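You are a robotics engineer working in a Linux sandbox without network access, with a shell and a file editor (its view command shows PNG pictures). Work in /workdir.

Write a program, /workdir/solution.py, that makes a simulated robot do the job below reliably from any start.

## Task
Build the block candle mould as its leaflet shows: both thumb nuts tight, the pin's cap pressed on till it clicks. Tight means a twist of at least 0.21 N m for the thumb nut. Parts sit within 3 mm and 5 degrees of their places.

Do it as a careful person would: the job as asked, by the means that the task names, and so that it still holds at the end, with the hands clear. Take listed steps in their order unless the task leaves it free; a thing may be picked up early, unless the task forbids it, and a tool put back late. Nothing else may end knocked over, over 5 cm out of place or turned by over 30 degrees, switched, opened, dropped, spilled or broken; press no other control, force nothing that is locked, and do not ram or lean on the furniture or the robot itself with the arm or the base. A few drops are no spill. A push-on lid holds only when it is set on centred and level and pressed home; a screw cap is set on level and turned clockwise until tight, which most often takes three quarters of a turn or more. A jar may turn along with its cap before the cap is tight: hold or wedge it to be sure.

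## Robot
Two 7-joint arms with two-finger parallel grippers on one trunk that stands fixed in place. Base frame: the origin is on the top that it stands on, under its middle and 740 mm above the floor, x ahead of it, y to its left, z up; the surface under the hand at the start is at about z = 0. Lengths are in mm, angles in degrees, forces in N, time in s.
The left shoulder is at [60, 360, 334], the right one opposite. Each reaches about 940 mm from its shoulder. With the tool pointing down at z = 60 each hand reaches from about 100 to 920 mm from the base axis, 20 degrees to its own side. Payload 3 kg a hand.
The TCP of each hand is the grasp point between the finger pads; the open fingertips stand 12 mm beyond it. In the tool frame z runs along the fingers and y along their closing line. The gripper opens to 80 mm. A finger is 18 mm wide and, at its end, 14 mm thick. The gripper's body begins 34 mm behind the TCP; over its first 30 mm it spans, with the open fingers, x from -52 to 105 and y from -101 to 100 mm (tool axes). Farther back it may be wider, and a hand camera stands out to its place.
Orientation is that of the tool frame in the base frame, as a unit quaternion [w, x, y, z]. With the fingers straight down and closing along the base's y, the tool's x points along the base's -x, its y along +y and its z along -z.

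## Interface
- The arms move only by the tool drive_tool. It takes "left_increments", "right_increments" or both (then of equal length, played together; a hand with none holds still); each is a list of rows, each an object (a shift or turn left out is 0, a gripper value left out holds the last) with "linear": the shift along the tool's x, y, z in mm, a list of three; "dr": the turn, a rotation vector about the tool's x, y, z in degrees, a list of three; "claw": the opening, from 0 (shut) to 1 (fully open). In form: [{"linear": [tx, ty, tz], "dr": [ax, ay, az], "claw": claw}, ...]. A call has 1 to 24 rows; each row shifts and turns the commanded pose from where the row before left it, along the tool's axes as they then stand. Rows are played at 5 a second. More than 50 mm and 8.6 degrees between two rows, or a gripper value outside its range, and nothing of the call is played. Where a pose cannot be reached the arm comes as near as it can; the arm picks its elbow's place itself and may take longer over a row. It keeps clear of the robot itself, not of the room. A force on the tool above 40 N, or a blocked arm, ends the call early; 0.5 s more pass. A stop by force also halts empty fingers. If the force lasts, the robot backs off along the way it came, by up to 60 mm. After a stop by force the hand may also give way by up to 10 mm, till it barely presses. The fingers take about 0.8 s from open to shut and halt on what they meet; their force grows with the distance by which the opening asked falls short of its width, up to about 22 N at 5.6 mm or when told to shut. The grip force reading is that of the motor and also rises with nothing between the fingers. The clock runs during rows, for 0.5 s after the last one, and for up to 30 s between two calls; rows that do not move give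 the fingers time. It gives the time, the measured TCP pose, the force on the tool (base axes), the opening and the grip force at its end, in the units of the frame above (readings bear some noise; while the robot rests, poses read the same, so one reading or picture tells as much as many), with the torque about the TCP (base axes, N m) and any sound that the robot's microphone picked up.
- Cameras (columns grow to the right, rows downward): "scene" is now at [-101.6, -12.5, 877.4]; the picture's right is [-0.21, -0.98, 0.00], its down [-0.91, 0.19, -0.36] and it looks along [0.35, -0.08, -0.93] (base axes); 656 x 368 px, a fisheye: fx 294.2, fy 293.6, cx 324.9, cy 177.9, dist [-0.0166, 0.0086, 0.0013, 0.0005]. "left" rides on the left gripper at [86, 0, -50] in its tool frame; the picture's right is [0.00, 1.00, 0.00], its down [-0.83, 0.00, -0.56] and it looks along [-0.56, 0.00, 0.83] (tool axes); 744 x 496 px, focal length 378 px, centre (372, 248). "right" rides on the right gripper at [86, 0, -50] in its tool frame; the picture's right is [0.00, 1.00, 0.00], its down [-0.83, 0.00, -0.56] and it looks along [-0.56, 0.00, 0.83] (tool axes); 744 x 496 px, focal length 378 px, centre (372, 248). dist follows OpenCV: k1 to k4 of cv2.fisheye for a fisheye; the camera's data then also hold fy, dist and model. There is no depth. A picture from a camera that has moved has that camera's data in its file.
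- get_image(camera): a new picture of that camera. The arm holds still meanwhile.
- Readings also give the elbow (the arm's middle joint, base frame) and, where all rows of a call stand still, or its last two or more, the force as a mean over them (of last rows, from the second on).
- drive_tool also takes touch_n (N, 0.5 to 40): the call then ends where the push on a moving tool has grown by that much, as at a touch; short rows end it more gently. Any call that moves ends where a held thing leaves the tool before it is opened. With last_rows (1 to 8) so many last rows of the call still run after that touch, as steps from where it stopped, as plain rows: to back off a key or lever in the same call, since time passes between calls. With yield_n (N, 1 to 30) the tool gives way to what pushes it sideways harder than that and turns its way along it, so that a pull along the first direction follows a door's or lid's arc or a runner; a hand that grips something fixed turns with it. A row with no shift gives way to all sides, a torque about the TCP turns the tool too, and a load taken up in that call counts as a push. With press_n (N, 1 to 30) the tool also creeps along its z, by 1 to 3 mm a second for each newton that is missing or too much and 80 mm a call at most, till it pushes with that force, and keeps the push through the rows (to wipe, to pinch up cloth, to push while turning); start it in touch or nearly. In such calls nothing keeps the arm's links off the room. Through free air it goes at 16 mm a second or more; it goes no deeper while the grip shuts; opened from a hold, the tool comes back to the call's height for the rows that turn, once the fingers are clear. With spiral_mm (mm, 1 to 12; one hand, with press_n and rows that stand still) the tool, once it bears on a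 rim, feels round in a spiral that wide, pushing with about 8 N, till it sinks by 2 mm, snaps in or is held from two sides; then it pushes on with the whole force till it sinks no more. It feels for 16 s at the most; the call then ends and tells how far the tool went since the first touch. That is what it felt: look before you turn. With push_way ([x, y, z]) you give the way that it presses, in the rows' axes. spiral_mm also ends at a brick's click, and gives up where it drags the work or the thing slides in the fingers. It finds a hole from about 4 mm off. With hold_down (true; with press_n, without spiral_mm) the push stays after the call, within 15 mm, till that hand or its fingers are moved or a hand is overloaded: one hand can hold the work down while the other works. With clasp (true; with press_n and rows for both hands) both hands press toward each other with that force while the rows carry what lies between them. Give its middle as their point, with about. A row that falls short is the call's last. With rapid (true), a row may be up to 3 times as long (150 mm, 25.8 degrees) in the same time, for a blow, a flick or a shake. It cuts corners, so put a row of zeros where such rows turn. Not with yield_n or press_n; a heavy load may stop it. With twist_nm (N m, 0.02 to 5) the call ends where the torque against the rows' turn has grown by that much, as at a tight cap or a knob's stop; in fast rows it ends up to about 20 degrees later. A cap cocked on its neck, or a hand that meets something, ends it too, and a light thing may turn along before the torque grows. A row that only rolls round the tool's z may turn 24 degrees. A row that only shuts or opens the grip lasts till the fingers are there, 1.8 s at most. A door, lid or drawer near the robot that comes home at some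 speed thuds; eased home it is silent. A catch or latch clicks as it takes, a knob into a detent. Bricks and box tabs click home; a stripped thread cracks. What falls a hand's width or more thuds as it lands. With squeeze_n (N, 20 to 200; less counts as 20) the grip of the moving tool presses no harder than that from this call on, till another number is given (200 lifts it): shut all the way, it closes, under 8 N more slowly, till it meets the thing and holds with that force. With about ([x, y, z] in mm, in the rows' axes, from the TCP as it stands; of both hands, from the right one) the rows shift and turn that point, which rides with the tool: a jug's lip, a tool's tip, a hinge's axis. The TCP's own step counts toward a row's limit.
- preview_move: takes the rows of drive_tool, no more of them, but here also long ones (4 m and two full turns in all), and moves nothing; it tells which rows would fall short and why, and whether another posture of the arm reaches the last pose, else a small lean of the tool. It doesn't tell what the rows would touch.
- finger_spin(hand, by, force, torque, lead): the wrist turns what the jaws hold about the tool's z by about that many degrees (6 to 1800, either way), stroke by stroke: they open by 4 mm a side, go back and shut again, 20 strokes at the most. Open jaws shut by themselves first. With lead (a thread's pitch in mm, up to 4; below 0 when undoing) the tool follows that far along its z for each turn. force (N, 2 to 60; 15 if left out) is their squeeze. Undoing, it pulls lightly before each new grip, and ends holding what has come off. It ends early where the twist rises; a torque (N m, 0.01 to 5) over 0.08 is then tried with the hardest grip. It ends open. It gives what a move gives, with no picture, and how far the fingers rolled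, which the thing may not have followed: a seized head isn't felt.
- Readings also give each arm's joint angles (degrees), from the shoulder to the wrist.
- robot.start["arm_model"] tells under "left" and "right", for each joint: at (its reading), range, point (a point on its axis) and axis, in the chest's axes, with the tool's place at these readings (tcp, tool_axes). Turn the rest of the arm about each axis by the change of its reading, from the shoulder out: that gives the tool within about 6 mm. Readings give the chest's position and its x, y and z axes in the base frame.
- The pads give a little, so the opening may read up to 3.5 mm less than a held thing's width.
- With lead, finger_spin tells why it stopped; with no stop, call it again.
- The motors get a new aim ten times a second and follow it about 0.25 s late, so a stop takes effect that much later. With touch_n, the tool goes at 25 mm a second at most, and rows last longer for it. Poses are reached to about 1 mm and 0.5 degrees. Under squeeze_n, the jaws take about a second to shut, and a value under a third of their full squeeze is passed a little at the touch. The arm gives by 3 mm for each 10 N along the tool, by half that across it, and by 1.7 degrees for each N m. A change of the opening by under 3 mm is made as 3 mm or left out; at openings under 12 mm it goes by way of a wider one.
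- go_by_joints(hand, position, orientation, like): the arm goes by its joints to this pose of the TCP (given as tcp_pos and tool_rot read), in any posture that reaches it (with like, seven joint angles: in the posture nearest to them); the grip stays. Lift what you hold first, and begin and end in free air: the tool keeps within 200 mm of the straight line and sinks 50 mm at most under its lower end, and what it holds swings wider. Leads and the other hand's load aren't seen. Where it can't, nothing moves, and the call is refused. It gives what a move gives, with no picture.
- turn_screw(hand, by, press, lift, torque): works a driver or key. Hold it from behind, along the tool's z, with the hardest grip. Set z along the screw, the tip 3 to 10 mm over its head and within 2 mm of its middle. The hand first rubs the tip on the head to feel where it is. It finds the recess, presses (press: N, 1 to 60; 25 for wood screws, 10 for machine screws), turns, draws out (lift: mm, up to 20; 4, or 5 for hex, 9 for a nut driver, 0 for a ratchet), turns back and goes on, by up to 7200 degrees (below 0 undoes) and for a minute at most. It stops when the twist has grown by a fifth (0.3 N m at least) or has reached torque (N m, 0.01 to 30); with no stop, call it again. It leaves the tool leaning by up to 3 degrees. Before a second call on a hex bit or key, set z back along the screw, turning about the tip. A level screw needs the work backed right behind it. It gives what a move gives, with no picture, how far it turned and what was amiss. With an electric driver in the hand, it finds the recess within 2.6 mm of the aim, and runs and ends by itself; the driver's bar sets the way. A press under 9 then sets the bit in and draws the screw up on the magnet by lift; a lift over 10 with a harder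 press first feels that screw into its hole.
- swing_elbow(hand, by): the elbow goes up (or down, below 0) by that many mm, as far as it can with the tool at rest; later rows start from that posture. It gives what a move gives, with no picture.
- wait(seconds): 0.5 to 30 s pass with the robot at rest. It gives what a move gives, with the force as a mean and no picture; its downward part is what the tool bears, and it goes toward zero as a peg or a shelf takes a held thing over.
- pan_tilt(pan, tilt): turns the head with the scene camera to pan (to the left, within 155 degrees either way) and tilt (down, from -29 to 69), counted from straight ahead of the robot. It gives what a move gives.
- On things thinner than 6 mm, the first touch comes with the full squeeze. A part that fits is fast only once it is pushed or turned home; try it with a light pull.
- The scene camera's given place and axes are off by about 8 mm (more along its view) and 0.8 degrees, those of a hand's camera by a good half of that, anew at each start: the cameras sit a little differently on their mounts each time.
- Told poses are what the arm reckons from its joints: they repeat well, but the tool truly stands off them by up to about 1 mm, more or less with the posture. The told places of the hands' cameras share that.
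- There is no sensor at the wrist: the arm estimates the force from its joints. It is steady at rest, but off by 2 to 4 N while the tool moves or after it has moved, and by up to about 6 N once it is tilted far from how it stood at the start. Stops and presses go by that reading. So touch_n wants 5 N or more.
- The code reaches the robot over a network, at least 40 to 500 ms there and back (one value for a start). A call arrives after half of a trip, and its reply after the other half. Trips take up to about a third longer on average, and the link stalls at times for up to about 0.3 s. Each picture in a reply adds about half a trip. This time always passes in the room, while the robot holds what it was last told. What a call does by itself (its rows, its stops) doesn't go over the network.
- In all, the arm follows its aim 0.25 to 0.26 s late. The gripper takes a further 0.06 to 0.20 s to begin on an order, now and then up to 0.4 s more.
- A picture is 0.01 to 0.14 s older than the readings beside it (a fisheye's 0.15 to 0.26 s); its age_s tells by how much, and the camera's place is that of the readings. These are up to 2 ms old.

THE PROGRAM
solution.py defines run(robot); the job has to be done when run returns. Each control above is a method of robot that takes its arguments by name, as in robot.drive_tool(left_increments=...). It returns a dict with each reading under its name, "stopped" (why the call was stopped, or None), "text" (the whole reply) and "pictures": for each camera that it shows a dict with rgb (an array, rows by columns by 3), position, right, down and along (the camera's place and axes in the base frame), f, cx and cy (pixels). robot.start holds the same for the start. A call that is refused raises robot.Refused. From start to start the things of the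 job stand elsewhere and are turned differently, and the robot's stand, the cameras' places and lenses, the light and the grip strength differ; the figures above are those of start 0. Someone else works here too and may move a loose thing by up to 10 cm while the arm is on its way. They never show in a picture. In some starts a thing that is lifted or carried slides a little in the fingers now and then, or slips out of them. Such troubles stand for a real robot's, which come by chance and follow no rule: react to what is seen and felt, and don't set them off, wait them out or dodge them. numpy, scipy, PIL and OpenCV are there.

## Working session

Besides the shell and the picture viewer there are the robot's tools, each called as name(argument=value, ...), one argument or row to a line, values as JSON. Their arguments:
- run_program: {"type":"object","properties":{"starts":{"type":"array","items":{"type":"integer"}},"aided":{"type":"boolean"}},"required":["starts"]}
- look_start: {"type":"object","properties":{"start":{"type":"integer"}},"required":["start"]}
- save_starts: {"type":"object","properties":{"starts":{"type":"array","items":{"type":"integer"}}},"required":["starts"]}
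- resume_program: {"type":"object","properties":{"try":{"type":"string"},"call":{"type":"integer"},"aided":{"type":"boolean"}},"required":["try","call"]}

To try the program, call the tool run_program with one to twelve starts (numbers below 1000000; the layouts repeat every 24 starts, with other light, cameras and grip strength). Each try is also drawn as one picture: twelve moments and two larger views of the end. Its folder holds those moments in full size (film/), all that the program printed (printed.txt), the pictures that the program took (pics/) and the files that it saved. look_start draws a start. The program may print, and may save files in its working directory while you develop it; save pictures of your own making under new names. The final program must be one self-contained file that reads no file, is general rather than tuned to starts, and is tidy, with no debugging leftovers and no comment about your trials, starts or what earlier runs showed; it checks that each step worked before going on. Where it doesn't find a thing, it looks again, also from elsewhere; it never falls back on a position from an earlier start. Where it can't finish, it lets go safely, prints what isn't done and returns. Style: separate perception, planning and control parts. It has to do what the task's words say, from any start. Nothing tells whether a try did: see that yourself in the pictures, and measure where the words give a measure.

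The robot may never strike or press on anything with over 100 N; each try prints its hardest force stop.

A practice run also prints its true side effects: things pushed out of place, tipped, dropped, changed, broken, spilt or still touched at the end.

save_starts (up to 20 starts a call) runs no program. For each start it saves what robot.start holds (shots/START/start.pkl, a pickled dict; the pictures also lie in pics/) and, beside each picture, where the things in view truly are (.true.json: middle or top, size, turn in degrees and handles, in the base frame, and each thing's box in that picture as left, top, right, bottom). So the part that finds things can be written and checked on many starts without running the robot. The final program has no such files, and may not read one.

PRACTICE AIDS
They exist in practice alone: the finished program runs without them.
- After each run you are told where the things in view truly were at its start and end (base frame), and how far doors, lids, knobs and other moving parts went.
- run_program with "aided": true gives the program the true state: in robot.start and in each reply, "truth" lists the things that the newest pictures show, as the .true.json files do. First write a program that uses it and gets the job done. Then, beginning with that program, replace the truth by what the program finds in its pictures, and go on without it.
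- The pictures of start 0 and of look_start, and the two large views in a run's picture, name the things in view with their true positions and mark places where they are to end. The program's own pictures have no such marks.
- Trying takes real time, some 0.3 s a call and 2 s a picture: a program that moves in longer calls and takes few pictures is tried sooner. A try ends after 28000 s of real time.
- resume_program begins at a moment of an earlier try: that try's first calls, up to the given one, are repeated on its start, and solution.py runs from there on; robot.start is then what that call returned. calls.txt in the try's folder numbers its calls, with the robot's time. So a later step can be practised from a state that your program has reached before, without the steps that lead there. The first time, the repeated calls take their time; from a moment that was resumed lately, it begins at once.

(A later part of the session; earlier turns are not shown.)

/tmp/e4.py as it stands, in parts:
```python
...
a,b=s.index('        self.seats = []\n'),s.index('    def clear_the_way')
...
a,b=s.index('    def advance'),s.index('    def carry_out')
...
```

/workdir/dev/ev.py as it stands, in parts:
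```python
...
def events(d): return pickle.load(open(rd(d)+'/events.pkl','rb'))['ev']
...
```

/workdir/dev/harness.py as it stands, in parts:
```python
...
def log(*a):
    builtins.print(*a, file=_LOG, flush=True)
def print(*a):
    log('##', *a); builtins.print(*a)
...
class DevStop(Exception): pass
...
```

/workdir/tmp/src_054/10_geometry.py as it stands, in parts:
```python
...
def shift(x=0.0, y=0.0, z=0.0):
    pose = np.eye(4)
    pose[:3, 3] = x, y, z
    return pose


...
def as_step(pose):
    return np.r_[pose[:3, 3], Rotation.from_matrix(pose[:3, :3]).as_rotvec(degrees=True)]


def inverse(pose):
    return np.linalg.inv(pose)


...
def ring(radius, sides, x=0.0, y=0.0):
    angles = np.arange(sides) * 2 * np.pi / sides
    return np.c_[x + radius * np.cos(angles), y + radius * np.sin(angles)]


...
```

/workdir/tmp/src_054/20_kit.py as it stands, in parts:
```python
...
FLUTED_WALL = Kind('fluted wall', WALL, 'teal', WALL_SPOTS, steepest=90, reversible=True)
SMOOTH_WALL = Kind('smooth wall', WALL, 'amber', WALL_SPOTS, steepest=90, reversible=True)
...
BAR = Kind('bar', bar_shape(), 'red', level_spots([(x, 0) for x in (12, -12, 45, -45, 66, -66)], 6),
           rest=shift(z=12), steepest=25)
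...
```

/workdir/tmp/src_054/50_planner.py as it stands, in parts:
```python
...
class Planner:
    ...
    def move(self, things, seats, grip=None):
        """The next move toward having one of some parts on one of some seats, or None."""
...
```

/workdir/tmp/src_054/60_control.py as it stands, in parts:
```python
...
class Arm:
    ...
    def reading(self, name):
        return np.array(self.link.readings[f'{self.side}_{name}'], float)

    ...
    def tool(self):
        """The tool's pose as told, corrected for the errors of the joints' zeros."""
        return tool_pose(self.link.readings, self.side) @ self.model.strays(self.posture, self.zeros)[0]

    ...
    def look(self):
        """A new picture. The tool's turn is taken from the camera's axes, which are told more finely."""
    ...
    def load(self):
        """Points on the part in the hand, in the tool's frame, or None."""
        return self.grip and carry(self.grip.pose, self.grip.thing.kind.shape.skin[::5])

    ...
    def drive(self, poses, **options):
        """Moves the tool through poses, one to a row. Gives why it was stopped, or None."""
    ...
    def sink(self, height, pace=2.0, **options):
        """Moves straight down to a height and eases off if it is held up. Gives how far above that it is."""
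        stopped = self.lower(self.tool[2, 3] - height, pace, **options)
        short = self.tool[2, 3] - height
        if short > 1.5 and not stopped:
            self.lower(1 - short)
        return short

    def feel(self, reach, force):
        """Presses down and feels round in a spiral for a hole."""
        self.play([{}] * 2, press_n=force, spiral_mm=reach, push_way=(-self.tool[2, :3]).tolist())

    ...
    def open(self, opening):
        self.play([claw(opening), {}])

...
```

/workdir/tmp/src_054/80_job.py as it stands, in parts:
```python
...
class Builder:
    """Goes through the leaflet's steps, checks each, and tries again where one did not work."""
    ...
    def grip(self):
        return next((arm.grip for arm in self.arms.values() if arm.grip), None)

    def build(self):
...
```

```bash
cd /workdir && grep -n "MOVE bar" -A135 runs/056_start117/log.txt | cut -c1-200 | tail -75 | grep -v "track 3[0-9][0-9] pin"; ls runs/056_start117 | grep cp_; cat dev/mk.py | head -60
```

```text
1034-560 1021s drive r 5  p [ 396.7 -391.8  158.5] z [-0.07 -0.  ] F [-0.1  0.5  2.1] M [-0.14 -0.08 -0.06] w 17.4   
1035-561 1022s drive r 5  p [ 396.8 -391.9  158.7] z [-0.07 -0.  ] F [1.9 0.1 0.8] M [-0.25  0.   -0.25] w 17.4   
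1036-562 1024s drive r 5  p [ 397.  -391.7  159.4] z [-0.07 -0.  ] F [-0.7  0.8  1.4] M [-0.3  -0.17 -0.07] w 17.4   
1037-563 1026s drive r 4  p [ 397.1 -391.3  153.1] z [-0.07 -0.  ] F [0.2 0.7 1.2] M [-0.19 -0.16  0.  ] w 17.4   
1038-  probe short 0.0
1039-564 1027s drive r 1  p [ 396.  -391.7  152.9] z [-0.07 -0.  ] F [-0.2  1.1  1. ] M [-0.22 -0.16 -0.04] w 17.4   
1040-565 1028s drive r 3  p [ 395.8 -391.6  147.4] z [-0.07 -0.  ] F [-1.1 -0.3  1.3] M [-0.23 -0.38  0.  ] w 17.4   
1041-  probe short 0.3
1042-566 1032s drive r 14 {'touch_n': 7} p [ 396.  -391.4  131.8] z [-0.08 -0.  ] F [-0.5  1.2  2.6] M [-0.14 -0.27  0.18] w 17.4 [  61  -26  -76  162  -45   39 -154] stopped in row 14 (right hand): t
1043-  down 1.2
1044-567 1033s drive r 2  p [ 395.8 -391.4  131.8] z [-0.07 -0.  ] F [1.5 1.8 1.3] M [-0.25 -0.01  0.14] w 26.4   
1045-568 1035s drive r 8  p [ 395.4 -391.8  172.7] z [-0.07  0.  ] F [ 1.9  0.7 -0.9] M [-0.14 -0.06 -0.09] w 26.4 [  52  -35  -66  161  -45   49 -154]  
1046-569 1037s drive r 5  p [ 395.  -391.   212.5] z [-0.01 -0.  ] F [ 0.6 -0.4 -0.2] M [-0.1   0.03 -0.12] w 26.4   
1047-570 image right
1048-571 1039s drive r 7  p [ 394.1 -390.7  329.7] z [0. 0.] F [-0.4  1.2 -0.6] M [-0.3  -0.05 -0.24] w 26.4 [  45  -54  -43  153  -35   75 -155]  
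1049-572 image right
1050-   track 368 base [572, 570] d [-0.24 -0.44  0.62 -0.    0.01  0.  ] z 0.6 sup 0.87 329
1051-   track 369 bar [572, 570] d [-0.04  0.14  0.76 -0.   -0.11  0.01] z 118.4 sup 0.9 332
1052-  sits [ 0.55 -0.19  0.76 -0.   -0.11  0.01]
1053-=== checkpoint 11 call 572
1054-MOVE nut right at [ 0.    0.   17.68] lean 25 drop 0 cost 3.9 to [ 271.57 -392.2   132.13] base
1055-573 1061s drive r 2  p [ 394.1 -390.7  329.5] z [ 0. -0.] F [-0.7  1.  -0.6] M [-0.27 -0.07 -0.25] w 43.5   
1056-574 1064s go_by r 0  p [ 332.7 -500.   352.6] z [-0.19  0.  ] F [2.8 1.  2.2] M [-0.1   0.28  0.04] w 43.5 [  1 -42 -22 149 -17  82 -76]  
1057-575 1066s go_by r 0  p [ 278.7 -553.8  330.2] z [-0.3  0.3] F [1.3 0.7 2.1] M [-0.23  0.08 -0.02] w 43.5 [-42 -29   0 145   1  89   2]  
1058-576 1068s drive r 1  p [ 278.7 -553.8  330.2] z [-0.3  0.3] F [1.2 1.1 2. ] M [-0.26  0.07  0.  ] w 43.5   
1059-577 preview_move every row is in reach
1060-578 image right
1061-   track 370 nut [578] d [ 0.3  -0.05 -0.02  0.    0.    0.  ] z -0.0 sup 0.9 58
1062-579 1074s drive r 22  p [ 278.9 -553.3   82. ] z [-0.3  0.3] F [-0.4  1.2  2. ] M [-0.33  0.01 -0.03] w 43.5 [-41   3  -1 158   2  44   1]  
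1063-580 image right
1064-   track 371 nut [578, 580] d [ 0.7  -0.54 -0.49  0.    0.    0.  ] z -0.5 sup 0.88 127
1065-581 1076s drive r 5  p [ 279.  -553.7   42.5] z [-0.3  0.3] F [ 1.  -1.8  3. ] M [-0.14 -0.12  0.07] w 43.5   
1066-582 image right
1067-   track 372 nut [578, 580, 582] d [ 0.56 -0.63 -0.49  0.    0.    0.  ] z -0.5 sup 0.8 198
1068-   track 373 nut [578, 580, 582] d [ 0.65 -0.72 -0.73 -0.   -0.    0.  ] z -0.7 sup 0.81 198
1069-583 1079s drive r 8 {'touch_n': 9} p [ 278.8 -553.6   17. ] z [-0.3  0.3] F [-0.5 -1.4  3. ] M [-0.16 -0.07  0.  ] w 43.5 [-40  17  -1 156   3  32   0]  
1070-584 1080s drive r 2  p [ 278.7 -553.6   17. ] z [-0.3  0.3] F [-0.4 -1.4  3.3] M [-0.16 -0.08  0.01] w 25.4   
1071-  gripped 25.4
1072-585 1082s drive r 6  p [ 279.7 -554.1   41.7] z [-0.3  0.3] F [ 1.4 -0.9  1.5] M [-0.26  0.17  0.03] w 25.4   
1073-586 1084s drive r 5  p [ 278.1 -553.2   81.7] z [-0.3  0.3] F [-0.6  2.4 -0.7] M [-0.11  0.03 -0.1 ] w 25.4   
1074-587 1088s drive r 14  p [ 278.2 -553.1  330.2] z [-0.3  0.3] F [ 0.2  0.1 -1.3] M [-0.12 -0.01 -0.3 ] w 25.3 [-42 -29  -1 145   1  89   3]  
1075-588 image right
1076-   track 374 nut [588] d [-0.03 -0.03 -0.   -0.01  0.01 -0.  ] z 312.8 sup 0.07 41
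1077-  SLID [-1.37 -0.    2.78  0.03 -0.35  0.02]
1078-MOVE nut right at [-0.24  0.24 20.87] lean 25 drop 0 cost 1.7 to [ 271.57 -392.2   132.13] base
1079-589 1092s go_by r 0  p [ 315.9 -398.9  330.5] z [-0.4   0.17] F [0.2 0.7 0.3] M [-0.22 -0.05 -0.07] w 25.3 [-87 -74  56 145  36 115 -41]  
1080-590 1093s drive r 1  p [ 315.9 -398.8  330.5] z [-0.4   0.16] F [ 0.7  0.  -0.6] M [-0.17  0.04 -0.07] w 25.3   
1081-591 preview_move every row is in reach
1082-592 image right
1083-   track 375 nut [592] d [ 0.23  0.37 -0.08 -0.03  0.04  0.01] z 309.5 sup 0.61 46
1084-   track 376 base [592] d [-0.27 -0.05 -0.03  0.    0.    0.  ] z -0.0 sup 0.88 137
1085-593 1097s drive r 11  p [ 315.3 -398.6  215.5] z [-0.4   0.16] F [2.1 1.1 2.1] M [-0.39  0.07 -0.12] w 25.3 [-85 -75  72 155  51 104 -40]  
1086-594 image right
1087-   track 377 nut [594] d [-0.    0.16 -0.1   0.03 -0.02  0.  ] z 194.5 sup 0.52 46
1088-   track 378 base [592, 594] d [-0.38 -0.06  0.12 -0.    0.   -0.01] z 0.1 sup 0.89 250
1089-595 1101s drive r 12  p [ 271.4 -391.4  173.6] z [-0.4   0.17] F [ 0.9  1.  -0.5] M [-0.18  0.1  -0.01] w 25.3 [-77 -77  76 165  57 101 -40]  
1090-596 image right
1091-   track 379 nut [596] d [ 0.14  0.23 -0.05 -0.08  0.08  0.  ] z 152.6 sup 0.58 45
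1092-   track 380 base [592, 594, 596] d [-0.42 -0.08 -0.01 -0.   -0.   -0.01] z -0.0 sup 0.8 438
1093-   track 381 base [592, 594, 596] d [-0.42 -0.09 -0.   -0.01 -0.01 -0.02] z -0.0 sup 0.8 438
1094-597 1103s drive r 3  p [ 270.6 -392.3  164.8] z [-0.4   0.17] F [0.7 0.4 0.9] M [-0.22 -0.06 -0.08] w 25.3   
1095-598 image right
1096-   track 382 nut [598] d [ 0.12  0.23 -0.06  0.04 -0.03  0.  ] z 143.8 sup 0.58 45
1097-   track 383 base [594, 596, 598] d [-0.47 -0.06 -0.25 -0.   -0.01 -0.  ] z -0.3 sup 0.72 480
1098-   track 384 base [594, 596, 598] d [-0.46 -0.06 -0.26 -0.01 -0.03 -0.  ] z -0.3 sup 0.72 480
1099-599 1106s drive r 4  p [ 270.5 -392.4  160.6] z [-0.4   0.17] F [1.2 0.6 0.7] M [-0.26  0.11 -0.03] w 25.3   
1100-600 1107s drive r 5  p [ 271.5 -391.9  159.7] z [-0.4   0.16] F [1.5 1.1 1.7] M [-0.31  0.13 -0.1 ] w 25.3   
1101-601 1109s drive r 5  p [ 270.4 -391.8  160.2] z [-0.4   0.16] F [1.5 2.2 0.6] M [-0.19  0.26  0.07] w 25.3   
1102-602 1111s drive r 5  p [ 270.9 -391.9  161. ] z [-0.39  0.16] F [ 0.1 -0.7 -0.3] M [-0.06 -0.04 -0.08] w 25.3   
1103-603 1112s drive r 4  p [ 271.  -391.9  154.1] z [-0.39  0.16] F [-0.1 -0.4  0.9] M [-0.13 -0.1  -0.15] w 25.3   
1104-  probe short -0.1
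1105-604 1114s drive r 4 {'touch_n': 7} p [ 270.9 -392.   151.9] z [-0.4   0.16] F [-0.8 -0.5  0.8] M [-0.13 -0.12 -0.23] w 25.3  stopped in row 4 (right hand): the force on the tool changed by as muc
1106-  down -0.3
1107-605 1115s drive r 2  p [ 270.8 -392.   151.9] z [-0.4   0.16] F [-1.1 -0.4  0.5] M [-0.17 -0.15 -0.22] w 35.3   
1108-606 1117s drive r 5  p [ 270.7 -391.8  175.3] z [-0.4   0.16] F [ 0.7  2.3 -3.7] M [-0.27  0.44 -0.12] w 35.3   
cp_0.pkl
cp_1.pkl
cp_10.pkl
cp_11.pkl
cp_12.pkl
cp_13.pkl
cp_2.pkl
cp_3.pkl
cp_4.pkl
cp_5.pkl
cp_6.pkl
cp_7.pkl
cp_8.pkl
cp_9.pkl
cp_survey.pkl
cp_t12.pkl
cp_t13.pkl
"""mk.py main_file [run_dir checkpoint_tag] : builds a dev solution.py"""
import sys,glob,pickle,base64,zlib
src=''.join(open(f).read() for f in sorted(glob.glob('/workdir/src/*.py')))
res,call='',0
if len(sys.argv)>2:
    raw=open(f'{sys.argv[2]}/cp_{sys.argv[3]}.pkl','rb').read(); res=base64.b64encode(zlib.compress(raw)).decode(); call=pickle.loads(raw)['call']; print('resume',sys.argv[2].split('/')[-1],'call',call)
open('/workdir/solution.py','w').write(src+f'\n\nRESUME={res!r}\nRESUME_CALL={call}\n'+open('/workdir/dev/harness.py').read()+open(sys.argv[1]).read())
```

```bash
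cd /workdir && cat dev/harness.py; echo ------; cat dev/m_all.py; echo -----; cat dev/m_short.py; echo ----; cat dev/sub.py; echo; cat dev/sum.sh; cat dev/world.py
```

```text
# ---- dev harness ----
import pickle, base64, time, traceback, builtins, zlib
np.set_printoptions(linewidth=200, suppress=True, precision=2)
_LOG = open('log.txt', 'w'); _EV = []; _N = [RESUME_CALL]
KINDS = {k.name: k for k in (BASE, RACK, REST, LEAFLET, PAD, PIN, POST, FLUTED_WALL, SMOOTH_WALL, FRAME, BAR, NUT, CAP)}
def log(*a):
    builtins.print(*a, file=_LOG, flush=True)
def print(*a):
    log('##', *a); builtins.print(*a)
_call = Link.call
class DevStop(Exception): pass
_T0 = time.time(); DEV_LIMIT = 7000
def _logged(self, name, **kw):
    if time.time() - _T0 > DEV_LIMIT: raise DevStop('dev time limit')
    try:
        r = _call(self, name, **kw)
    except Trouble as t:
        log('REFUSED', name, kw, t); raise
    _N[0] += 1
    side = kw.get('hand') or kw.get('camera') or ('left' if 'left_increments' in kw else 'right')
    if 'clock' in r:
        rows = kw.get(side + '_increments', [])
        opts = {k: v for k, v in kw.items() if 'increments' not in k and k not in ('position', 'orientation', 'like', 'hand')}
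        T = tool_pose(r, side); tilt = as_step(T @ FINGERS_DOWN)
        log(_N[0], f"{r['clock']:.0f}s", name[:5], side[0], len(rows), opts or '', 'p', np.array(r[side + '_tcp_pos']), 'z', T[:2, 2].round(3), 'F', np.array(r[side + '_wrist_force']), 'M', np.array(r[side + '_ft_torque']),
            'w', r[side + '_gripper_width'], np.round(r[side + '_joint angles']).astype(int) if len(rows) > 6 or name[0] == 'g' else '', r['stopped'] or '', ' | '.join(l for l in r['text'].split('\n') if not l.startswith(('left_', 'right_', 'clock', 'chest', 'head', 'truth', 'stops so far', 'stopped', 'left joints', 'right joints')))[:400])
    elif name == 'get_image':
        log(_N[0], 'image', side)
    else:
        log(_N[0], name, r['text'][:200])
    _TRUTH.extend((_N[0], t) for t in r.get('truth', []))
    return r
_TRUTH = []
Link.call = _logged
_init = View.__init__
def _numbered(v, *a):
    _init(v, *a); v.number = _N[0]
    cv2.imwrite(f'v{v.number}.png', v.rgb[:, :, ::-1].astype(np.uint8))
View.__init__ = _numbered
_track = track
def track(views, shape, pose, slack, blockers, pivot=None):
    seen = _track(views, shape, pose, slack, blockers, pivot)
    name = next((k.name for k in KINDS.values() if k.shape is shape), '?')
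    log('   track', len(_EV), name, [v.number for v in views], 'd', as_step(inverse(pose) @ seen.pose).round(2), 'z', round(seen.pose[2, 3], 1), 'sup', round(seen.support, 2), seen.points)
    _EV.append(dict(name=name, views=[(v.number, (v.focal, *(v.centre + 0.5)), v.tool, v.mount, v.opening) for v in views], prior=pose, slack=slack, pivot=pivot, pose=seen.pose, support=seen.support, blockers=list(blockers), fronts=[v.in_front for v in views]))
    return seen
def checkpoint(b, tag):
    things = b.scene.things
    if b.grip or b.pilot.route or b.upset: return
    if isinstance(tag, Seat):
        if not tag.part: return
        tag = ('t' if tag.fast else '') + str(b.seats.index(tag))
    st = dict(things=[(t.kind.name, t.place, None if t.on is None else things.index(t.on)) for t in things],
              arms={s: (a.mount, a.calibrated, a.zeros) for s, a in b.arms.items()}, working=b.pilot.working.side, start=b._start, call=_N[0],
              room=b.scene.table._room.astype(np.uint8), strangers=b.scene.strangers.astype(np.int16),
              seats=[(things.index(s.part) if s.part else None, s.fast) for s in b.seats])
    pickle.dump(st, open(f'cp_{tag}.pkl', 'wb')); log('=== checkpoint', tag, 'call', _N[0])
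def run(robot):
    st = pickle.loads(zlib.decompress(base64.b64decode(RESUME))) if RESUME else None
    start = st['start'] if st else {k: v for k, v in robot.start.items()}
    b = Builder(robot, start)
    b._start = {k: v for k, v in start.items() if k not in ('pictures', 'truth')}
    b._start['pictures'] = {c: {k: v for k, v in p.items() if k != 'rgb'} for c, p in start['pictures'].items()}
    t0 = time.process_time()
    try:
        if st:
            if 'clock' not in robot.start: b.link.call('wait', seconds=0.5)
            b.scene.things = [Thing(KINDS[n], p) for n, p, _ in st['things']]
            for t, (_, _, on) in zip(b.scene.things, st['things']): t.on = None if on is None else b.scene.things[on]
            for s, (m, c, *z) in st['arms'].items(): b.arms[s].mount, b.arms[s].calibrated, b.arms[s].zeros = m, c, (z[0] if z else np.zeros(7))
            b.pilot.working = b.arms[st['working']]
            b.scene.table = Table.__new__(Table); b.scene.table._room = st['room'].astype(float)
            b.scene.strangers = st.get('strangers', b.scene.strangers).astype(float)
            base = b.scene.all_of(BASE)[0]; b.seats = leaflet_steps(base)
            for seat, (k, tight) in zip(b.seats, st.get('seats', [])): seat.part, seat.fast = None if k is None else b.scene.things[k], tight
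            if 'seats' not in st:
                for seat in b.seats: seat.part = next((t for t in b.scene.all_of(seat.kind) if t.on is base and apart(t.pose, seat.pose) < 8), None)
            for seat in b.seats:
                if seat.part and seat.kind is PIN: seat.part.put(seat.pose, base)
        try:
            dev_main(b, st)
        except (Impasse, Trouble) as reason:
            print(f'Giving up: {reason}.')
        b.wind_up()
    except Exception:
        log(traceback.format_exc()); print(traceback.format_exc()[-400:])
    finally:
        pickle.dump(dict(ev=_EV, truth=_TRUTH), open('events.pkl', 'wb')); log('cpu', round(time.process_time() - t0), 'wall', round(time.time() - _T0), 'clock', round(b.link.readings['clock']))
------
def dev_main(b, st):
    b.build()
-----
def _short(self, gap, twist):
    self.stroke(); return True
Wrench.tighten = _short
_gauge = Lookout.gauge
def _g(self, *a):
    _gauge(self, *a); return 0
Lookout.gauge = _g
def dev_main(b, st):
    b.build()
----
def sub(f,a,b):
    import glob
    f=glob.glob(f'/workdir/src/{f}*')[0]
    s=open(f).read(); assert s.count(a)==1,(f,a,s.count(a)); open(f,'w').write(s.replace(a,b))

#!/bin/bash
# sum.sh run_prefix : one line per move, only with anything unusual
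for d in /workdir/runs/$1*; do echo "== $(basename $d)"; python3 - $d/log.txt <<'P'
import sys,re
out=[];cur=None
for l in open(sys.argv[1]):
    l=re.sub(r' +',' ',l.rstrip()).replace('[ ','[').replace(' ]',']')
    if l.startswith('MOVE '):
        m=re.match(r'MOVE (.*) (left|right) at .* lean (\d+) drop (\d+) cost ([\d.]+) to .* (\w+)$',l)
        out.append(f"{m[1][:4]}:{m[2][0]}{m[3] if m[3]!='0' else ''}{'d'+m[4] if m[4]!='0' else ''}({float(m[5]):.0f}){'' if m[6]=='base' else '>'+m[6]}")
    elif l.startswith(' probe'):
        if float(l.split()[-1])>1.3: out.append('p'+l.split()[-1])
    elif l.startswith(' down'):
        if abs(float(l.split()[-1]))>1.5: out.append('dn'+l.split()[-1])
    elif l.startswith((' sits',' SLID',' SPIRAL',' MOVED')):
        v=[float(x) for x in re.search(r'\[(.*)\]',l)[1].split()]
        if max(map(abs,v))>1.5 or 'SPIRAL' in l: out.append(l.split('[')[0].strip()+str([round(x,1) for x in v]).replace(',',''))
    elif l.startswith('## Trouble') and 'fall short' in l: out.append('REF')
    elif l.startswith(('##','cpu')): out.append('{'+l[:110].replace('## ','')+'}')
    elif l.startswith((' SEEK','calibrated','INJECT')): out.append('<'+l.strip()[:120].replace('calibrated ','')+'>') if not l.startswith('cal') or float(l.split()[3])>0.4 else 0
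    elif l.startswith('ACCESS'): out.append('A:'+l[7]+''.join(l.split()[2:3]))
print(' '.join(out))
P
done
exec(open('/workdir/dev/env.py').read())
LL=pickle.load(open('/workdir/dev/layouts.pkl','rb'))
def world(s):
    L=LL[s]; S=Scene(); st=pickle.load(open(f'/workdir/shots/{s}/start.pkl','rb'))
    M={h:ArmModel(st['arm_model'][h],np.array(st['chest position'])) for h in('left','right')}
    for n,k in {'mould base':BASE,'top frame':FRAME,'centring bar':BAR,'mould pad':PAD,'thumb nut':NUT,'pin cap':CAP}.items():
        for e in L[n]: S.things.append(Thing(k,upright(*e[:2],0,e[3])@k.rest))
    for e in L['mould leaflet']+L.get('puzzle leaflet',[(L['mould leaflet'][0][0],L['mould leaflet'][0][1]+560,0,-90)]): S.things.append(Thing(LEAFLET,upright(*e[:2],0,e[3])@shift(y=-96)@LEAFLET.rest))
    P=np.array(L['corner post']); rack=Thing(RACK,upright(*P[:,:2].mean(0),0,P[0,3])@shift(26.5,-78.5)); S.things.append(rack)
    for i,sl in enumerate(rack_slots(rack)):
        if i<5 or i in(5,7,10,12): S.things.append(Thing(sl.kind,sl.place,rack))
    S.table=Table([mkview(pickle.load(open(rundir(s)+f'/{o}.pkl','rb'))[0]) for o in('o1','o2')])
    return S,Planner(S,M)
def pitch_of(hold): return round(np.degrees(np.arcsin(np.clip(-hold.pose[2,0],-1,1))))
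KINDS = {k.name: k for k in (BASE, RACK, REST, LEAFLET, PAD, PIN, POST, FLUTED_WALL, SMOOTH_WALL, FRAME, BAR, NUT, CAP)}
def fromcp(d,tag):
    st=pickle.load(open(sorted(glob.glob(f'/workdir/runs/{d}*'))[0]+f'/cp_{tag}.pkl','rb')); S=Scene(); s0=st['start']
    S.things=[Thing(KINDS[n],p) for n,p,_ in st['things']]
    for t,(_,_,on) in zip(S.things,st['things']): t.on=None if on is None else S.things[on]
    S.table=Table.__new__(Table); S.table._room=st['room'].astype(float)
    return S,Planner(S,{h:ArmModel(s0['arm_model'][h],np.array(s0['chest position'])) for h in('left','right')})
```

```bash
cd /workdir && cat > dev/m_bar.py <<'EOF'
def _bar(n='centring bar'):
    t = [t for k, t in _TRUTH if t['name'] == n]
    return t[-1]['foot_top_z'] if t else None
def _where():
    return [(n, [ (np.round(t.get('middle', t.get('top')),1).tolist(), t['foot_top_z']) for k, t in _TRUTH if t['name'] == n][-1:]) for n in ('centring bar', 'mould base')]
def wiggle(arm, radius=1.5, down=2.5):
    start = arm.tool
    poses = [shift(x, y, -down) @ start for x, y in np.r_[ring(radius, 8), ring(radius / 2, 6), [(0, 0)]]]
    return arm.drive([*poses, start])
_let_go = Builder.let_go
def let_go(self, arm, move):
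    if move.seat.kind is BAR:
        level = (move.seat.pose @ move.twin @ inverse(arm.grip.pose))[2, 3]
        home = shift(z=level - arm.tool[2, 3]) @ arm.tool
        log('EXP start', _bar(), round(arm.tool[2, 3] - level, 1), _where())
        for k in range(18):
            off = ring(1.5, 6)[k % 6]
            arm.drive([shift(z=3) @ home, shift(z=5) @ home, shift(*off, 5) @ home, shift(*off, 5) @ home])
            arm.sink(level - 3, 1.5, touch_n=7)
            before, left = _bar(), arm.tool[2, 3] - level
            variant, t = 'ABC'[k // 6], self.link.readings['clock']
            if variant == 'A':
                arm.sink(level - 5, 1.5, touch_n=12)
            elif variant == 'B':
                arm.feel(1.5, 8)
            else:
                wiggle(arm)
            log('EXP', variant, off.round(1), before, round(left, 1), '->', _bar(), round(arm.tool[2, 3] - level, 1), as_step(inverse(home) @ arm.tool).round(1), arm.reading('wrist_force'), round(self.link.readings['clock'] - t, 1), arm.opening)
            arm.look()
        log('EXP end', _where())
        _let_go(self, arm, move)
        raise DevStop('done')
    _let_go(self, arm, move)
Builder.let_go = let_go
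def dev_main(b, st):
    b.build()
EOF
python3 dev/mk.py dev/m_bar.py runs/056_start117 10
```

```text
resume 056_start117 call 524
```

resume_program(
  try="056_start117",
  call=524,
  aided=true,
)

```text
start 117: the program ran to its end; ended at 1254 s after 119 calls; force stops 0; side effects: bm bar is still touched; picture: runs/057_start117/film.png
truly, at the start (base frame, mm): mould base middle [349.0, -392.0, 69.0], turned -180.0 degrees; wick pin middle [435.0, -266.0, 64.0], turned 95.0 degrees; corner post middle [450.0, -162.0, 55.0], turned -85.0 degrees; corner post middle [455.0, -212.0, 55.0], turned -85.0 degrees; corner post middle [400.0, -167.0, 55.0], turned -85.0 degrees; corner post middle [405.0, -217.0, 55.0], turned -85.0 degrees; fluted mould wall middle [353.0, -197.0, 48.0], turned -85.0 degrees; fluted mould wall middle [315.0, -200.0, 48.0], turned -85.0 degrees; smooth mould wall middle [277.0, -204.0, 48.0], turned -85.0 degrees; smooth mould wall middle [240.0, -207.0, 48.0], turned -85.0 degrees; top frame middle [430.0, -621.0, 17.0], turned -86.0 degrees; centring bar middle [343.0, -628.0, 16.0], turned -86.0 degrees; pin cap middle [313.0, -483.0, 8.0], turned -157.0 degrees; mould leaflet middle [614.0, -367.0, 133.0], turned -95.0 degrees; puzzle leaflet middle [604.0, 190.0, 133.0], turned -90.0 degrees; parts block middle [352.0, -223.0, 9.0], turned -85.0 degrees
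truly, at the end (base frame, mm): mould base middle [349.0, -392.0, 69.0], turned -180.0 degrees; corner post middle [385.0, -427.0, 57.0], turned -180.0 degrees; corner post middle [313.0, -356.0, 57.0], turned 0.0 degrees; corner post middle [385.0, -356.0, 57.0], turned -90.0 degrees; fluted mould wall middle [394.0, -380.0, 109.0], turned -32.0 degrees; fluted mould wall middle [313.0, -392.0, 64.0], turned -90.0 degrees; smooth mould wall middle [458.0, -506.0, 2.0], turned -113.0 degrees; smooth mould wall middle [352.0, -250.0, 20.0], turned -48.0 degrees; top frame middle [348.0, -391.0, 115.0], turned 0.0 degrees; centring bar middle [160.0, -662.0, 4.0], turned -90.0 degrees; thumb nut middle [39.0, -569.0, 7.0], turned -52.0 degrees; frame rest middle [407.0, -621.0, 6.0], turned -85.0 degrees
truly, parts that move: light switch rocker turns from -7 (shut) to 7 (open) degrees: 7 at the start, 7 to 7 on the way, 7 at the end
Trouble: the pin is not seen where it should be.
The pin is found 170 mm from where it was thought to be, tilted by 93 degrees.
The pin is no longer in its place.
    return _wrapit(obj, method, *args, **kwds)
    result = getattr(arr, method)(*args, **kwds)
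TypeError: unsupported operand type(s) for *: 'NoneType' and 'float'
```

```bash
cd /workdir && grep -v "track " runs/057_start117/log.txt | cut -c1-220 | (head -50; echo ...; tail -45)
```

```text
MOVE bar right at [-45.   0.  13.] lean 0 drop 0 cost 1.9 to [ 349.79 -391.35  117.  ] base
525 950s drive r 2  p [ 407.5 -392.2  333.4] z [-0.  0.] F [-0.6 -0.5  0.7] M [-0.15  0.06 -0.09] w 33.5   
526 953s go_by r 0  p [ 346.5 -672.7  330.7] z [-0.  0.] F [1.9 4.  0.6] M [-0.45  0.17 -0.08] w 33.5 [ -50  -21    2  141    1   60 -143]  
527 954s drive r 1  p [ 346.6 -672.5  330.8] z [-0.  0.] F [1.9 4.1 0.6] M [-0.45  0.18 -0.08] w 33.5   
528 preview_move every row is in reach
529 image right
530 960s drive r 22  p [ 346.7 -672.4   88.9] z [-0.  0.] F [-0.9  1.4  1.2] M [-0.42 -0.07  0.  ] w 33.5 [ -47   10    0  152    0   19 -142]  
531 image right
532 962s drive r 5  p [ 346.6 -672.    48.9] z [-0.  0.] F [-0.6 -1.3  2.1] M [-0.02 -0.07  0.01] w 33.5   
533 image right
534 965s drive r 8 {'touch_n': 9} p [ 346.  -672.5   24.2] z [0. 0.] F [-1.1 -0.1  5.9] M [ 0.09 -0.1   0.  ] w 33.5 [ -48   22    0  149    0    9 -142]  
535 967s drive r 2  p [ 345.9 -672.8   24.2] z [0. 0.] F [-0.1 -0.4  4.9] M [ 0.    0.05 -0.07] w 17.4   
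  gripped 17.4
536 969s drive r 6  p [ 345.7 -672.6   48.9] z [0. 0.] F [ 0.2  0.9 -1.3] M [-0.22 -0.18 -0.19] w 17.4   
537 970s drive r 5  p [ 346.9 -671.9   89.6] z [0. 0.] F [ 0.2  1.7 -1.9] M [-0.33 -0.04 -0.13] w 17.4   
538 974s drive r 13  p [ 346.6 -671.1  329.9] z [-0. -0.] F [0.7 0.1 0.5] M [ 0.08  0.07 -0.22] w 17.4 [ -48  -22    1  142    0   60 -142]  
539 image right
540 977s go_by r 0  p [ 386.3 -530.6  367.3] z [ 0.02 -0.07] F [-0.4 -0.1  0.4] M [-0.05 -0.26  0.05] w 17.4 [   0  -38  -22  147  -19   68 -147]  
541 979s go_by r 0  p [ 394.7 -390.5  330.4] z [-0.  0.] F [ 1.  -0.4  0.3] M [-0.06 -0.08 -0.08] w 17.4 [  45  -54  -44  152  -35   75 -154]  
542 980s drive r 1  p [ 394.7 -390.9  330.6] z [-0.  0.] F [ 0.9 -0.7  0.6] M [-0.03 -0.09 -0.09] w 17.4   
543 preview_move every row is in reach
544 image right
  SLID [-0.88  0.21  0.55  0.01  3.99  0.22]
## Trouble: the pin is not seen where it should be.
545 983s drive r 2  p [ 394.5 -391.   329.4] z [ 0.   -0.01] F [ 1.3 -0.6  1.1] M [ 0.02  0.09 -0.06] w 17.4   
546 987s go_by r 0  p [ 390.4 -429.6  509.1] z [-0.56 -0.  ] F [ 2.1  2.1 -2.6] M [-0.37  0.26 -0.03] w 17.4 [ -4 -16  -4 108  -6 122  -9]  
547 988s drive r 1  p [ 390.3 -429.7  509.2] z [-0.56 -0.01] F [ 2.2  2.3 -2.8] M [-0.37  0.28 -0.04] w 17.4   
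548 image right
  SLID [-0.37  0.    0.51 -0.01  0.69  0.  ]
549 991s go_by r 0  p [390.  -59.4 509. ] z [-0.56 -0.  ] F [ 0.  -0.3 -0.2] M [-0.36 -0.06 -0.12] w 17.4 [ 13  -2  19  94  20 116  36]  
550 992s drive r 1  p [390.  -59.9 509.2] z [-0.56 -0.  ] F [-0.2 -0.3 -0.4] M [-0.37 -0.06 -0.13] w 17.4   
551 image right
  SLID [-1.73  0.05  0.79  0.05  2.02  0.02]
  MOVED cap [ 0.52 -0.17 -0.05 -0.    0.    0.  ]
552 996s go_by r 0  p [ 389.5 -396.1  308.2] z [-0.56  0.06] F [2.7 1.5 0.1] M [-0.39  0.37 -0.05] w 17.4 [ -1 -14  -5 136  -1  92   1]  
553 997s drive r 1  p [ 390.4 -395.6  309. ] z [-0.56  0.06] F [ 2.4  1.2 -0.3] M [-0.35  0.39 -0.08] w 17.4   
554 image right
  SLID [ 0.38 -0.02 -0.17 -0.04  0.22 -0.  ]
555 1000s go_by r 0  p [ 315.6 -460.9  301.4] z [-0.09 -0.18] F [0.4 0.8 0. ] M [-0.21 -0.14  0.06] w 17.4 [ 50 -80 -50 159 -55 104 -30]  
556 1001s drive r 1  p [ 315.4 -460.9  301.8] z [-0.09 -0.19] F [ 0.   0.6 -1.1] M [-0.12 -0.15  0.  ] w 17.4   
557 image right
558 1004s go_by r 0  p [ 247.4 -380.1  382.8] z [-0.08 -0.02] F [-0.1  0.2 -1. ] M [-0.18  0.11  0.05] w 17.4 [  5 -70  -6 161  -6  94   7]  
559 1006s go_by r 0  p [ 330.6 -316.3  301.6] z [-0.05  0.2 ] F [-0.8  0.3  3.4] M [-0.21 -0.22 -0.1 ] w 17.4 [-37 -60  35 162  40  82  48]  
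560 1007s drive r 1  p [ 330.5 -316.3  301.7] z [-0.05  0.2 ] F [-0.7  0.3  3.5] M [-0.21 -0.22 -0.1 ] w 17.4   
561 image right
562 1011s go_by r 0  p [ 252.1 -380.9  295.8] z [-0.14  0.01] F [ 2.   3.8 -0.6] M [-0.75  0.26  0.01] w 17.4 [-33 -72  25 171  20  88 -22]  
563 1012s drive r 1  p [ 252.2 -380.8  295.8] z [-0.14  0.01] F [ 2.1  3.9 -0.5] M [-0.76  0.27  0.03] w 17.4   
564 image right
  SLID [ 0.83 -0.06 -0.6   0.01  0.75 -0.12]
  SEEK pin [ 504.9 -447.5   11.1   95.2   -1.3   -1.4] 0.54 None [0.39, 0.39, 0.44, 0.54]
...
  File "solution.py", line 2798, in run
    dev_main(b, st)
    ~~~~~~~~^^^^^^^
  File "solution.py", line 2841, in dev_main
    b.build()
    ~~~~~~~^^
  File "solution.py", line 2323, in build
    self.attempt(self.advance, seat)
    ~~~~~~~~~~~~^^^^^^^^^^^^^^^^^^^^
  File "solution.py", line 2348, in attempt
    action(*arguments)
    ~~~~~~^^^^^^^^^^^^
  File "solution.py", line 2403, in advance
    self.put_away()
    ~~~~~~~~~~~~~^^
  File "solution.py", line 2482, in put_away
    self.lay_aside(self.grip.thing)
    ~~~~~~~~~~~~~~^^^^^^^^^^^^^^^^^
  File "solution.py", line 2490, in lay_aside
    self.carry_out(move)
    ~~~~~~~~~~~~~~^^^^^^
  File "solution.py", line 2505, in carry_out
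    self.let_go(arm, move)
    ~~~~~~~~~~~^^^^^^^^^^^
  File "solution.py", line 2820, in let_go
    log('EXP start', _bar(), round(arm.tool[2, 3] - level, 1), _where())
                                                               ~~~~~~^^
  File "solution.py", line 2810, in _where
    return [(n, [ (np.round(t.get('middle', t.get('top')),1).tolist(), t['foot_top_z']) for k, t in _TRUTH if t['name'] == n][-1:]) for n in ('centring bar', 'mould base')]
                   ~~~~~~~~^^^^^^^^^^^^^^^^^^^^^^^^^^^^^^^^^
    return _wrapfunc(a, 'round', decimals=decimals, out=out)
    return _wrapit(obj, method, *args, **kwds)
    result = getattr(arr, method)(*args, **kwds)
TypeError: unsupported operand type(s) for *: 'NoneType' and 'float'

    return _wrapit(obj, method, *args, **kwds)
    result = getattr(arr, method)(*args, **kwds)
TypeError: unsupported operand type(s) for *: 'NoneType' and 'float'

cpu 123 wall 1288 clock 1254
```

View /workdir/runs/057_start117/film.png

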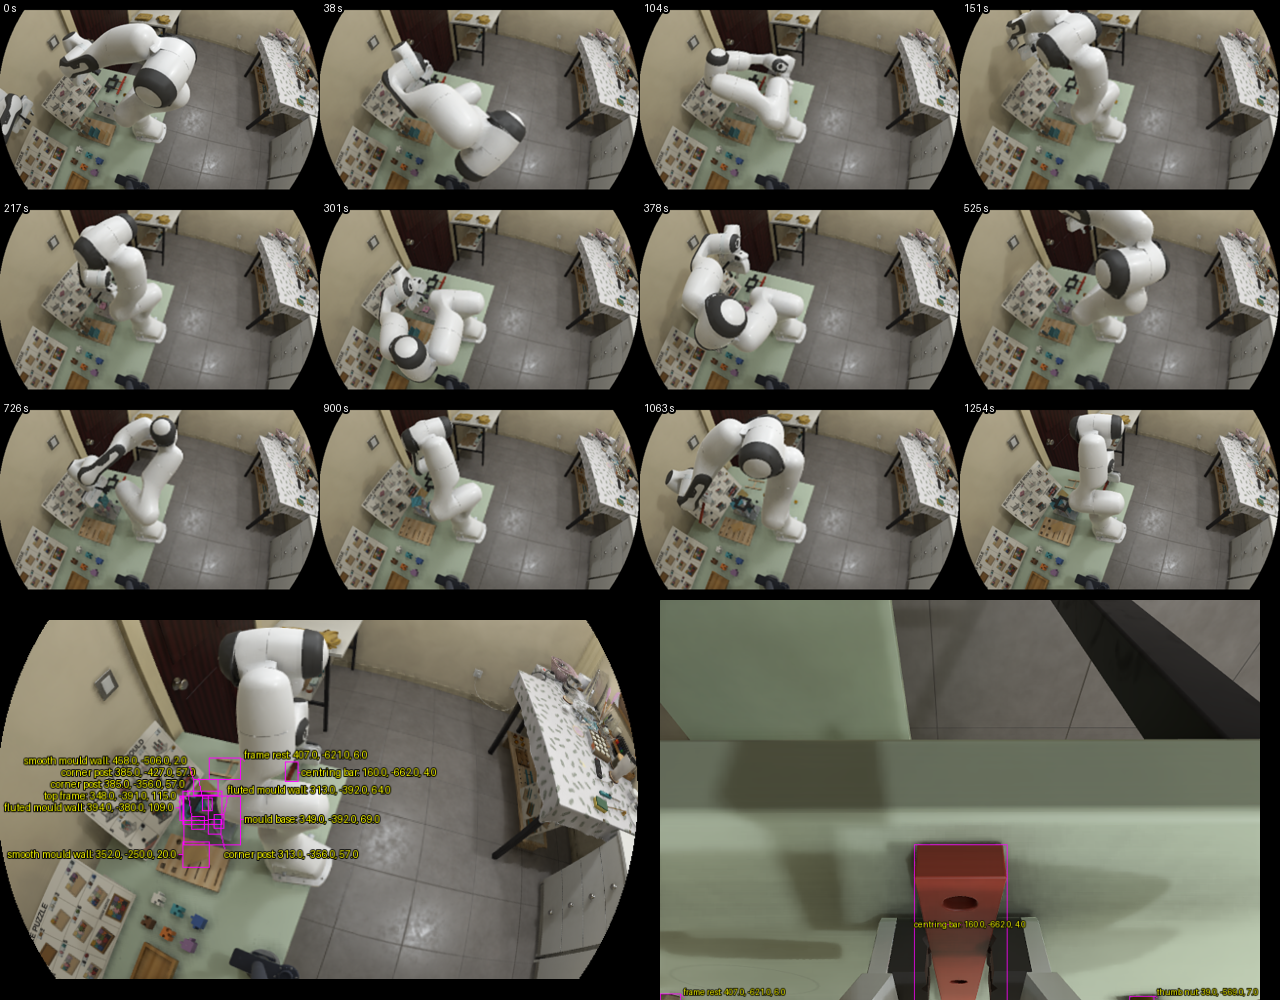

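```bash
cd /workdir && python3 - <<'EOF'
import pickle
T=pickle.load(open('runs/056_start117/events.pkl','rb'))['truth']
print([t for n,t in T if t['name']=='centring bar'][-1])
EOF
python3 - <<'EOF'
s=open('/workdir/dev/m_bar.py').read()
s=s.replace("[ (np.round(t.get('middle', t.get('top')),1).tolist(), t['foot_top_z']) for k, t in _TRUTH if t['name'] == n]","[{a: v for a, v in t.items() if 'box' not in a} for k, t in _TRUTH if t['name'] == n]")
s=s.replace("if move.seat.kind is BAR:","if move.seat.kind is BAR and move.seat.on:")
s+='''
_steps = leaflet_steps
def leaflet_steps(base):
    return [s for s in _steps(base) if s.kind not in (FLUTED_WALL, SMOOTH_WALL)]
'''
open('/workdir/dev/m_bar.py','w').write(s)
EOF
python3 dev/mk.py dev/m_bar.py
```

```text
{'name': 'centring bar', 'centre': [350.0, -393.0, 122.0], 'size': [180.0, 18.0, 8.0], 'yaw': 0.0, 'tilt': 1, 'foot_top_z': [117.0, 127.0]}
```

run_program(
  starts=[217,117,114],
  aided=true,
)

```text
start 217: the program ran to its end; ended at 1033 s after 553 calls; force stops 0; side effects: none; picture: runs/058_start217/film.png
truly, at the start (base frame, mm): mould base middle [382.0, -413.0, 69.0], turned -43.0 degrees; wick pin middle [378.0, -266.0, 64.0], turned 88.0 degrees; corner post middle [407.0, -165.0, 55.0], turned -92.0 degrees; corner post middle [405.0, -215.0, 55.0], turned -92.0 degrees; corner post middle [357.0, -163.0, 55.0], turned -92.0 degrees; corner post middle [355.0, -213.0, 55.0], turned -92.0 degrees; fluted mould wall middle [306.0, -186.0, 48.0], turned -92.0 degrees; fluted mould wall middle [268.0, -184.0, 48.0], turned -92.0 degrees; smooth mould wall middle [230.0, -183.0, 48.0], turned -92.0 degrees; smooth mould wall middle [192.0, -181.0, 48.0], turned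 -92.0 degrees; top frame middle [410.0, -628.0, 17.0], turned -88.0 degrees; centring bar middle [322.0, -631.0, 16.0], turned -88.0 degrees; frame rest middle [384.0, -629.0, 6.0], turned -88.0 degrees; mould leaflet middle [630.0, -443.0, 133.0], turned -87.0 degrees; white interlocking candle middle [405.0, -52.0, 17.0], turned -85.0 degrees; puzzle leaflet middle [604.0, 190.0, 133.0], turned -90.0 degrees
truly, at the end (base frame, mm): mould base middle [382.0, -414.0, 69.0], turned -43.0 degrees; mould pad middle [382.0, -414.0, 24.0], turned 47.0 degrees; wick pin middle [383.0, -414.0, 85.0], turned -149.0 degrees; corner post middle [433.0, -412.0, 57.0], turned -43.0 degrees; corner post middle [381.0, -363.0, 57.0], turned -43.0 degrees; corner post middle [384.0, -464.0, 57.0], turned 47.0 degrees; corner post middle [332.0, -415.0, 57.0], turned 137.0 degrees; fluted mould wall middle [306.0, -186.0, 48.0], turned -92.0 degrees; fluted mould wall middle [268.0, -184.0, 48.0], turned -92.0 degrees; smooth mould wall middle [230.0, -183.0, 48.0], turned -92.0 degrees; smooth mould wall middle [192.0, -181.0, 48.0], turned -92.0 degrees; top frame middle [382.0, -414.0, 112.0], turned -43.0 degrees; centring bar middle [382.0, -414.0, 121.0], turned -43.0 degrees; thumb nut middle [271.0, -584.0, 7.0], turned 78.0 degrees; thumb nut middle [206.0, -608.0, 7.0], turned -65.0 degrees; pin cap middle [226.0, -550.0, 8.0], turned 4.0 degrees
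truly, parts that move: light switch rocker turns from -7 (shut) to 7 (open) degrees: 7 at the start, 7 to 7 on the way, 7 at the end
Trouble: the right hand was stopped: stopped in row 4 (right hand): the held thing left the tool; the commanded pose is now the measured one.
The bar is no longer in the fingers.
The bar is found 33 mm from where it was thought to be, tilted by 3 degrees.
Trouble: the pin is not seen where it should be.
The pin is found 0 mm from where it was thought to be, tilted by 0 degrees.
"solution.py", line 2407, in advance
    self.bring_nearer(seat)
    ~~~~~~~~~~~~~~~~~^^^^^^
  File "solution.py", line 2429, in bring_nearer
    return self.carry_out(move)
           ~~~~~~~~~~~~~~^^^^^^
  File "solution.py", line 2505, in carry_out
    self.let_go(arm, move)
    ~~~~~~~~~~~^^^^^^^^^^^
  File "solution.py", line 2837, in let_go
    raise DevStop('done')
<run_path>.DevStop: done

start 117: the program ran to its end; ended at 1109 s after 544 calls; force stops 2, the hardest at 40 N; side effects: none; picture: runs/058_start117/film.png
truly, at the start (base frame, mm): mould base middle [349.0, -392.0, 69.0], turned -180.0 degrees; wick pin middle [435.0, -266.0, 64.0], turned 95.0 degrees; corner post middle [450.0, -162.0, 55.0], turned -85.0 degrees; corner post middle [455.0, -212.0, 55.0], turned -85.0 degrees; corner post middle [400.0, -167.0, 55.0], turned -85.0 degrees; corner post middle [405.0, -217.0, 55.0], turned -85.0 degrees; fluted mould wall middle [353.0, -197.0, 48.0], turned -85.0 degrees; fluted mould wall middle [315.0, -200.0, 48.0], turned -85.0 degrees; smooth mould wall middle [277.0, -204.0, 48.0], turned -85.0 degrees; smooth mould wall middle [240.0, -207.0, 48.0], turned -85.0 degrees; top frame middle [430.0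, -621.0, 17.0], turned -86.0 degrees; centring bar middle [343.0, -628.0, 16.0], turned -86.0 degrees; pin cap middle [313.0, -483.0, 8.0], turned -157.0 degrees; mould leaflet middle [614.0, -367.0, 133.0], turned -95.0 degrees; puzzle leaflet middle [604.0, 190.0, 133.0], turned -90.0 degrees; parts block middle [352.0, -223.0, 9.0], turned -85.0 degrees
truly, at the end (base frame, mm): mould base middle [349.0, -392.0, 69.0], turned -180.0 degrees; mould pad middle [349.0, -392.0, 24.0], turned 91.0 degrees; wick pin middle [349.0, -391.0, 85.0], turned 112.0 degrees; corner post middle [385.0, -427.0, 57.0], turned -180.0 degrees; corner post middle [313.0, -428.0, 57.0], turned -180.0 degrees; corner post middle [385.0, -356.0, 57.0], turned -90.0 degrees; corner post middle [313.0, -356.0, 57.0], turned 0.0 degrees; fluted mould wall middle [353.0, -197.0, 48.0], turned -85.0 degrees; fluted mould wall middle [315.0, -200.0, 48.0], turned -85.0 degrees; smooth mould wall middle [277.0, -204.0, 48.0], turned -85.0 degrees; smooth mould wall middle [239.0, -207.0, 48.0], turned -85.0 degrees; top frame middle [350.0, -392.0, 112.0], turned -180.0 degrees; centring bar middle [349.0, -392.0, 121.0], turned 0.0 degrees; thumb nut middle [39.0, -569.0, 7.0], turned -52.0 degrees; thumb nut middle [278.0, -554.0, 7.0], turned 72.0 degrees; pin cap middle [313.0, -483.0, 8.0], turned -157.0 degrees
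truly, parts that move: light switch rocker turns from -7 (shut) to 7 (open) degrees: 7 at the start, 7 to 7 on the way, 7 at the end
Trouble: the right hand was stopped: stopped in row 17 (right hand): the held thing left the tool; the commanded pose is now the measured one.
The pad is no longer in the fingers.
The pad is found 57 mm from where it was thought to be, tilted by 0 degrees.
Trouble: the right hand was stopped: stopped in row 6 (right hand): the held thing left the tool; the commanded pose is now the measured one.
The frame is no longer in the fingers.
The frame is found 59 mm from where it was thought to be, tilted by 0 degrees.
"solution.py", line 2407, in advance
    self.bring_nearer(seat)
    ~~~~~~~~~~~~~~~~~^^^^^^
  File "solution.py", line 2429, in bring_nearer
    return self.carry_out(move)
           ~~~~~~~~~~~~~~^^^^^^
  File "solution.py", line 2505, in carry_out
    self.let_go(arm, move)
    ~~~~~~~~~~~^^^^^^^^^^^
  File "solution.py", line 2837, in let_go
    raise DevStop('done')
<run_path>.DevStop: done

start 114: the program ran to its end; ended at 1011 s after 531 calls; force stops 5, the hardest at 40 N; side effects: none; picture: runs/058_start114/film.png
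truly, at the start (base frame, mm): mould base middle [255.0, -106.0, 69.0], turned 61.0 degrees; mould pad middle [417.0, -164.0, 7.0], turned 3.0 degrees; corner post middle [348.0, 162.0, 55.0], turned -96.0 degrees; corner post middle [342.0, 112.0, 55.0], turned -96.0 degrees; corner post middle [298.0, 167.0, 55.0], turned -96.0 degrees; corner post middle [293.0, 117.0, 55.0], turned -96.0 degrees; fluted mould wall middle [246.0, 147.0, 48.0], turned -96.0 degrees; fluted mould wall middle [208.0, 151.0, 48.0], turned -96.0 degrees; smooth mould wall middle [170.0, 155.0, 48.0], turned -96.0 degrees; smooth mould wall middle [132.0, 159.0, 48.0], turned -96.0 degrees; top frame middle [405.0, -340.0, 17.0], turned -99.0 degrees; centring bar middle [318.0, -326.0, 16.0], turned -99.0 degrees; thumb nut middle [169.0, -251.0, 7.0], turned 92.0 degrees; pin cap middle [440.0, -68.0, 8.0], turned -111.0 degrees; puzzle leaflet middle [604.0, 490.0, 133.0], turned -90.0 degrees; frame rest middle [379.0, -336.0, 6.0], turned -99.0 degrees
truly, at the end (base frame, mm): mould base middle [255.0, -106.0, 69.0], turned 61.0 degrees; mould pad middle [256.0, -107.0, 24.0], turned -119.0 degrees; wick pin middle [256.0, -107.0, 85.0], turned -126.0 degrees; corner post middle [241.0, -58.0, 57.0], turned -119.0 degrees; corner post middle [270.0, -155.0, 57.0], turned 151.0 degrees; corner post middle [207.0, -121.0, 57.0], turned -119.0 degrees; corner post middle [304.0, -92.0, 57.0], turned 151.0 degrees; fluted mould wall middle [245.0, 147.0, 48.0], turned -96.0 degrees; fluted mould wall middle [208.0, 151.0, 48.0], turned -96.0 degrees; smooth mould wall middle [170.0, 155.0, 48.0], turned -96.0 degrees; smooth mould wall middle [132.0, 159.0, 48.0], turned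 -96.0 degrees; top frame middle [255.0, -106.0, 112.0], turned -119.0 degrees; centring bar middle [256.0, -107.0, 121.0], turned -119.0 degrees; thumb nut middle [441.0, 40.0, 7.0], turned -154.0 degrees; thumb nut middle [209.0, -375.0, 7.0], turned -28.0 degrees; pin cap middle [440.0, -68.0, 8.0], turned -111.0 degrees
truly, parts that move: light switch rocker turns from -7 (shut) to 7 (open) degrees: 7 at the start, 7 to 7 on the way, 7 at the end
Trouble: the bar stopped 3 mm above its place.
"solution.py", line 2407, in advance
    self.bring_nearer(seat)
    ~~~~~~~~~~~~~~~~~^^^^^^
  File "solution.py", line 2429, in bring_nearer
    return self.carry_out(move)
           ~~~~~~~~~~~~~~^^^^^^
  File "solution.py", line 2505, in carry_out
    self.let_go(arm, move)
    ~~~~~~~~~~~^^^^^^^^^^^
  File "solution.py", line 2837, in let_go
    raise DevStop('done')
<run_path>.DevStop: done
```

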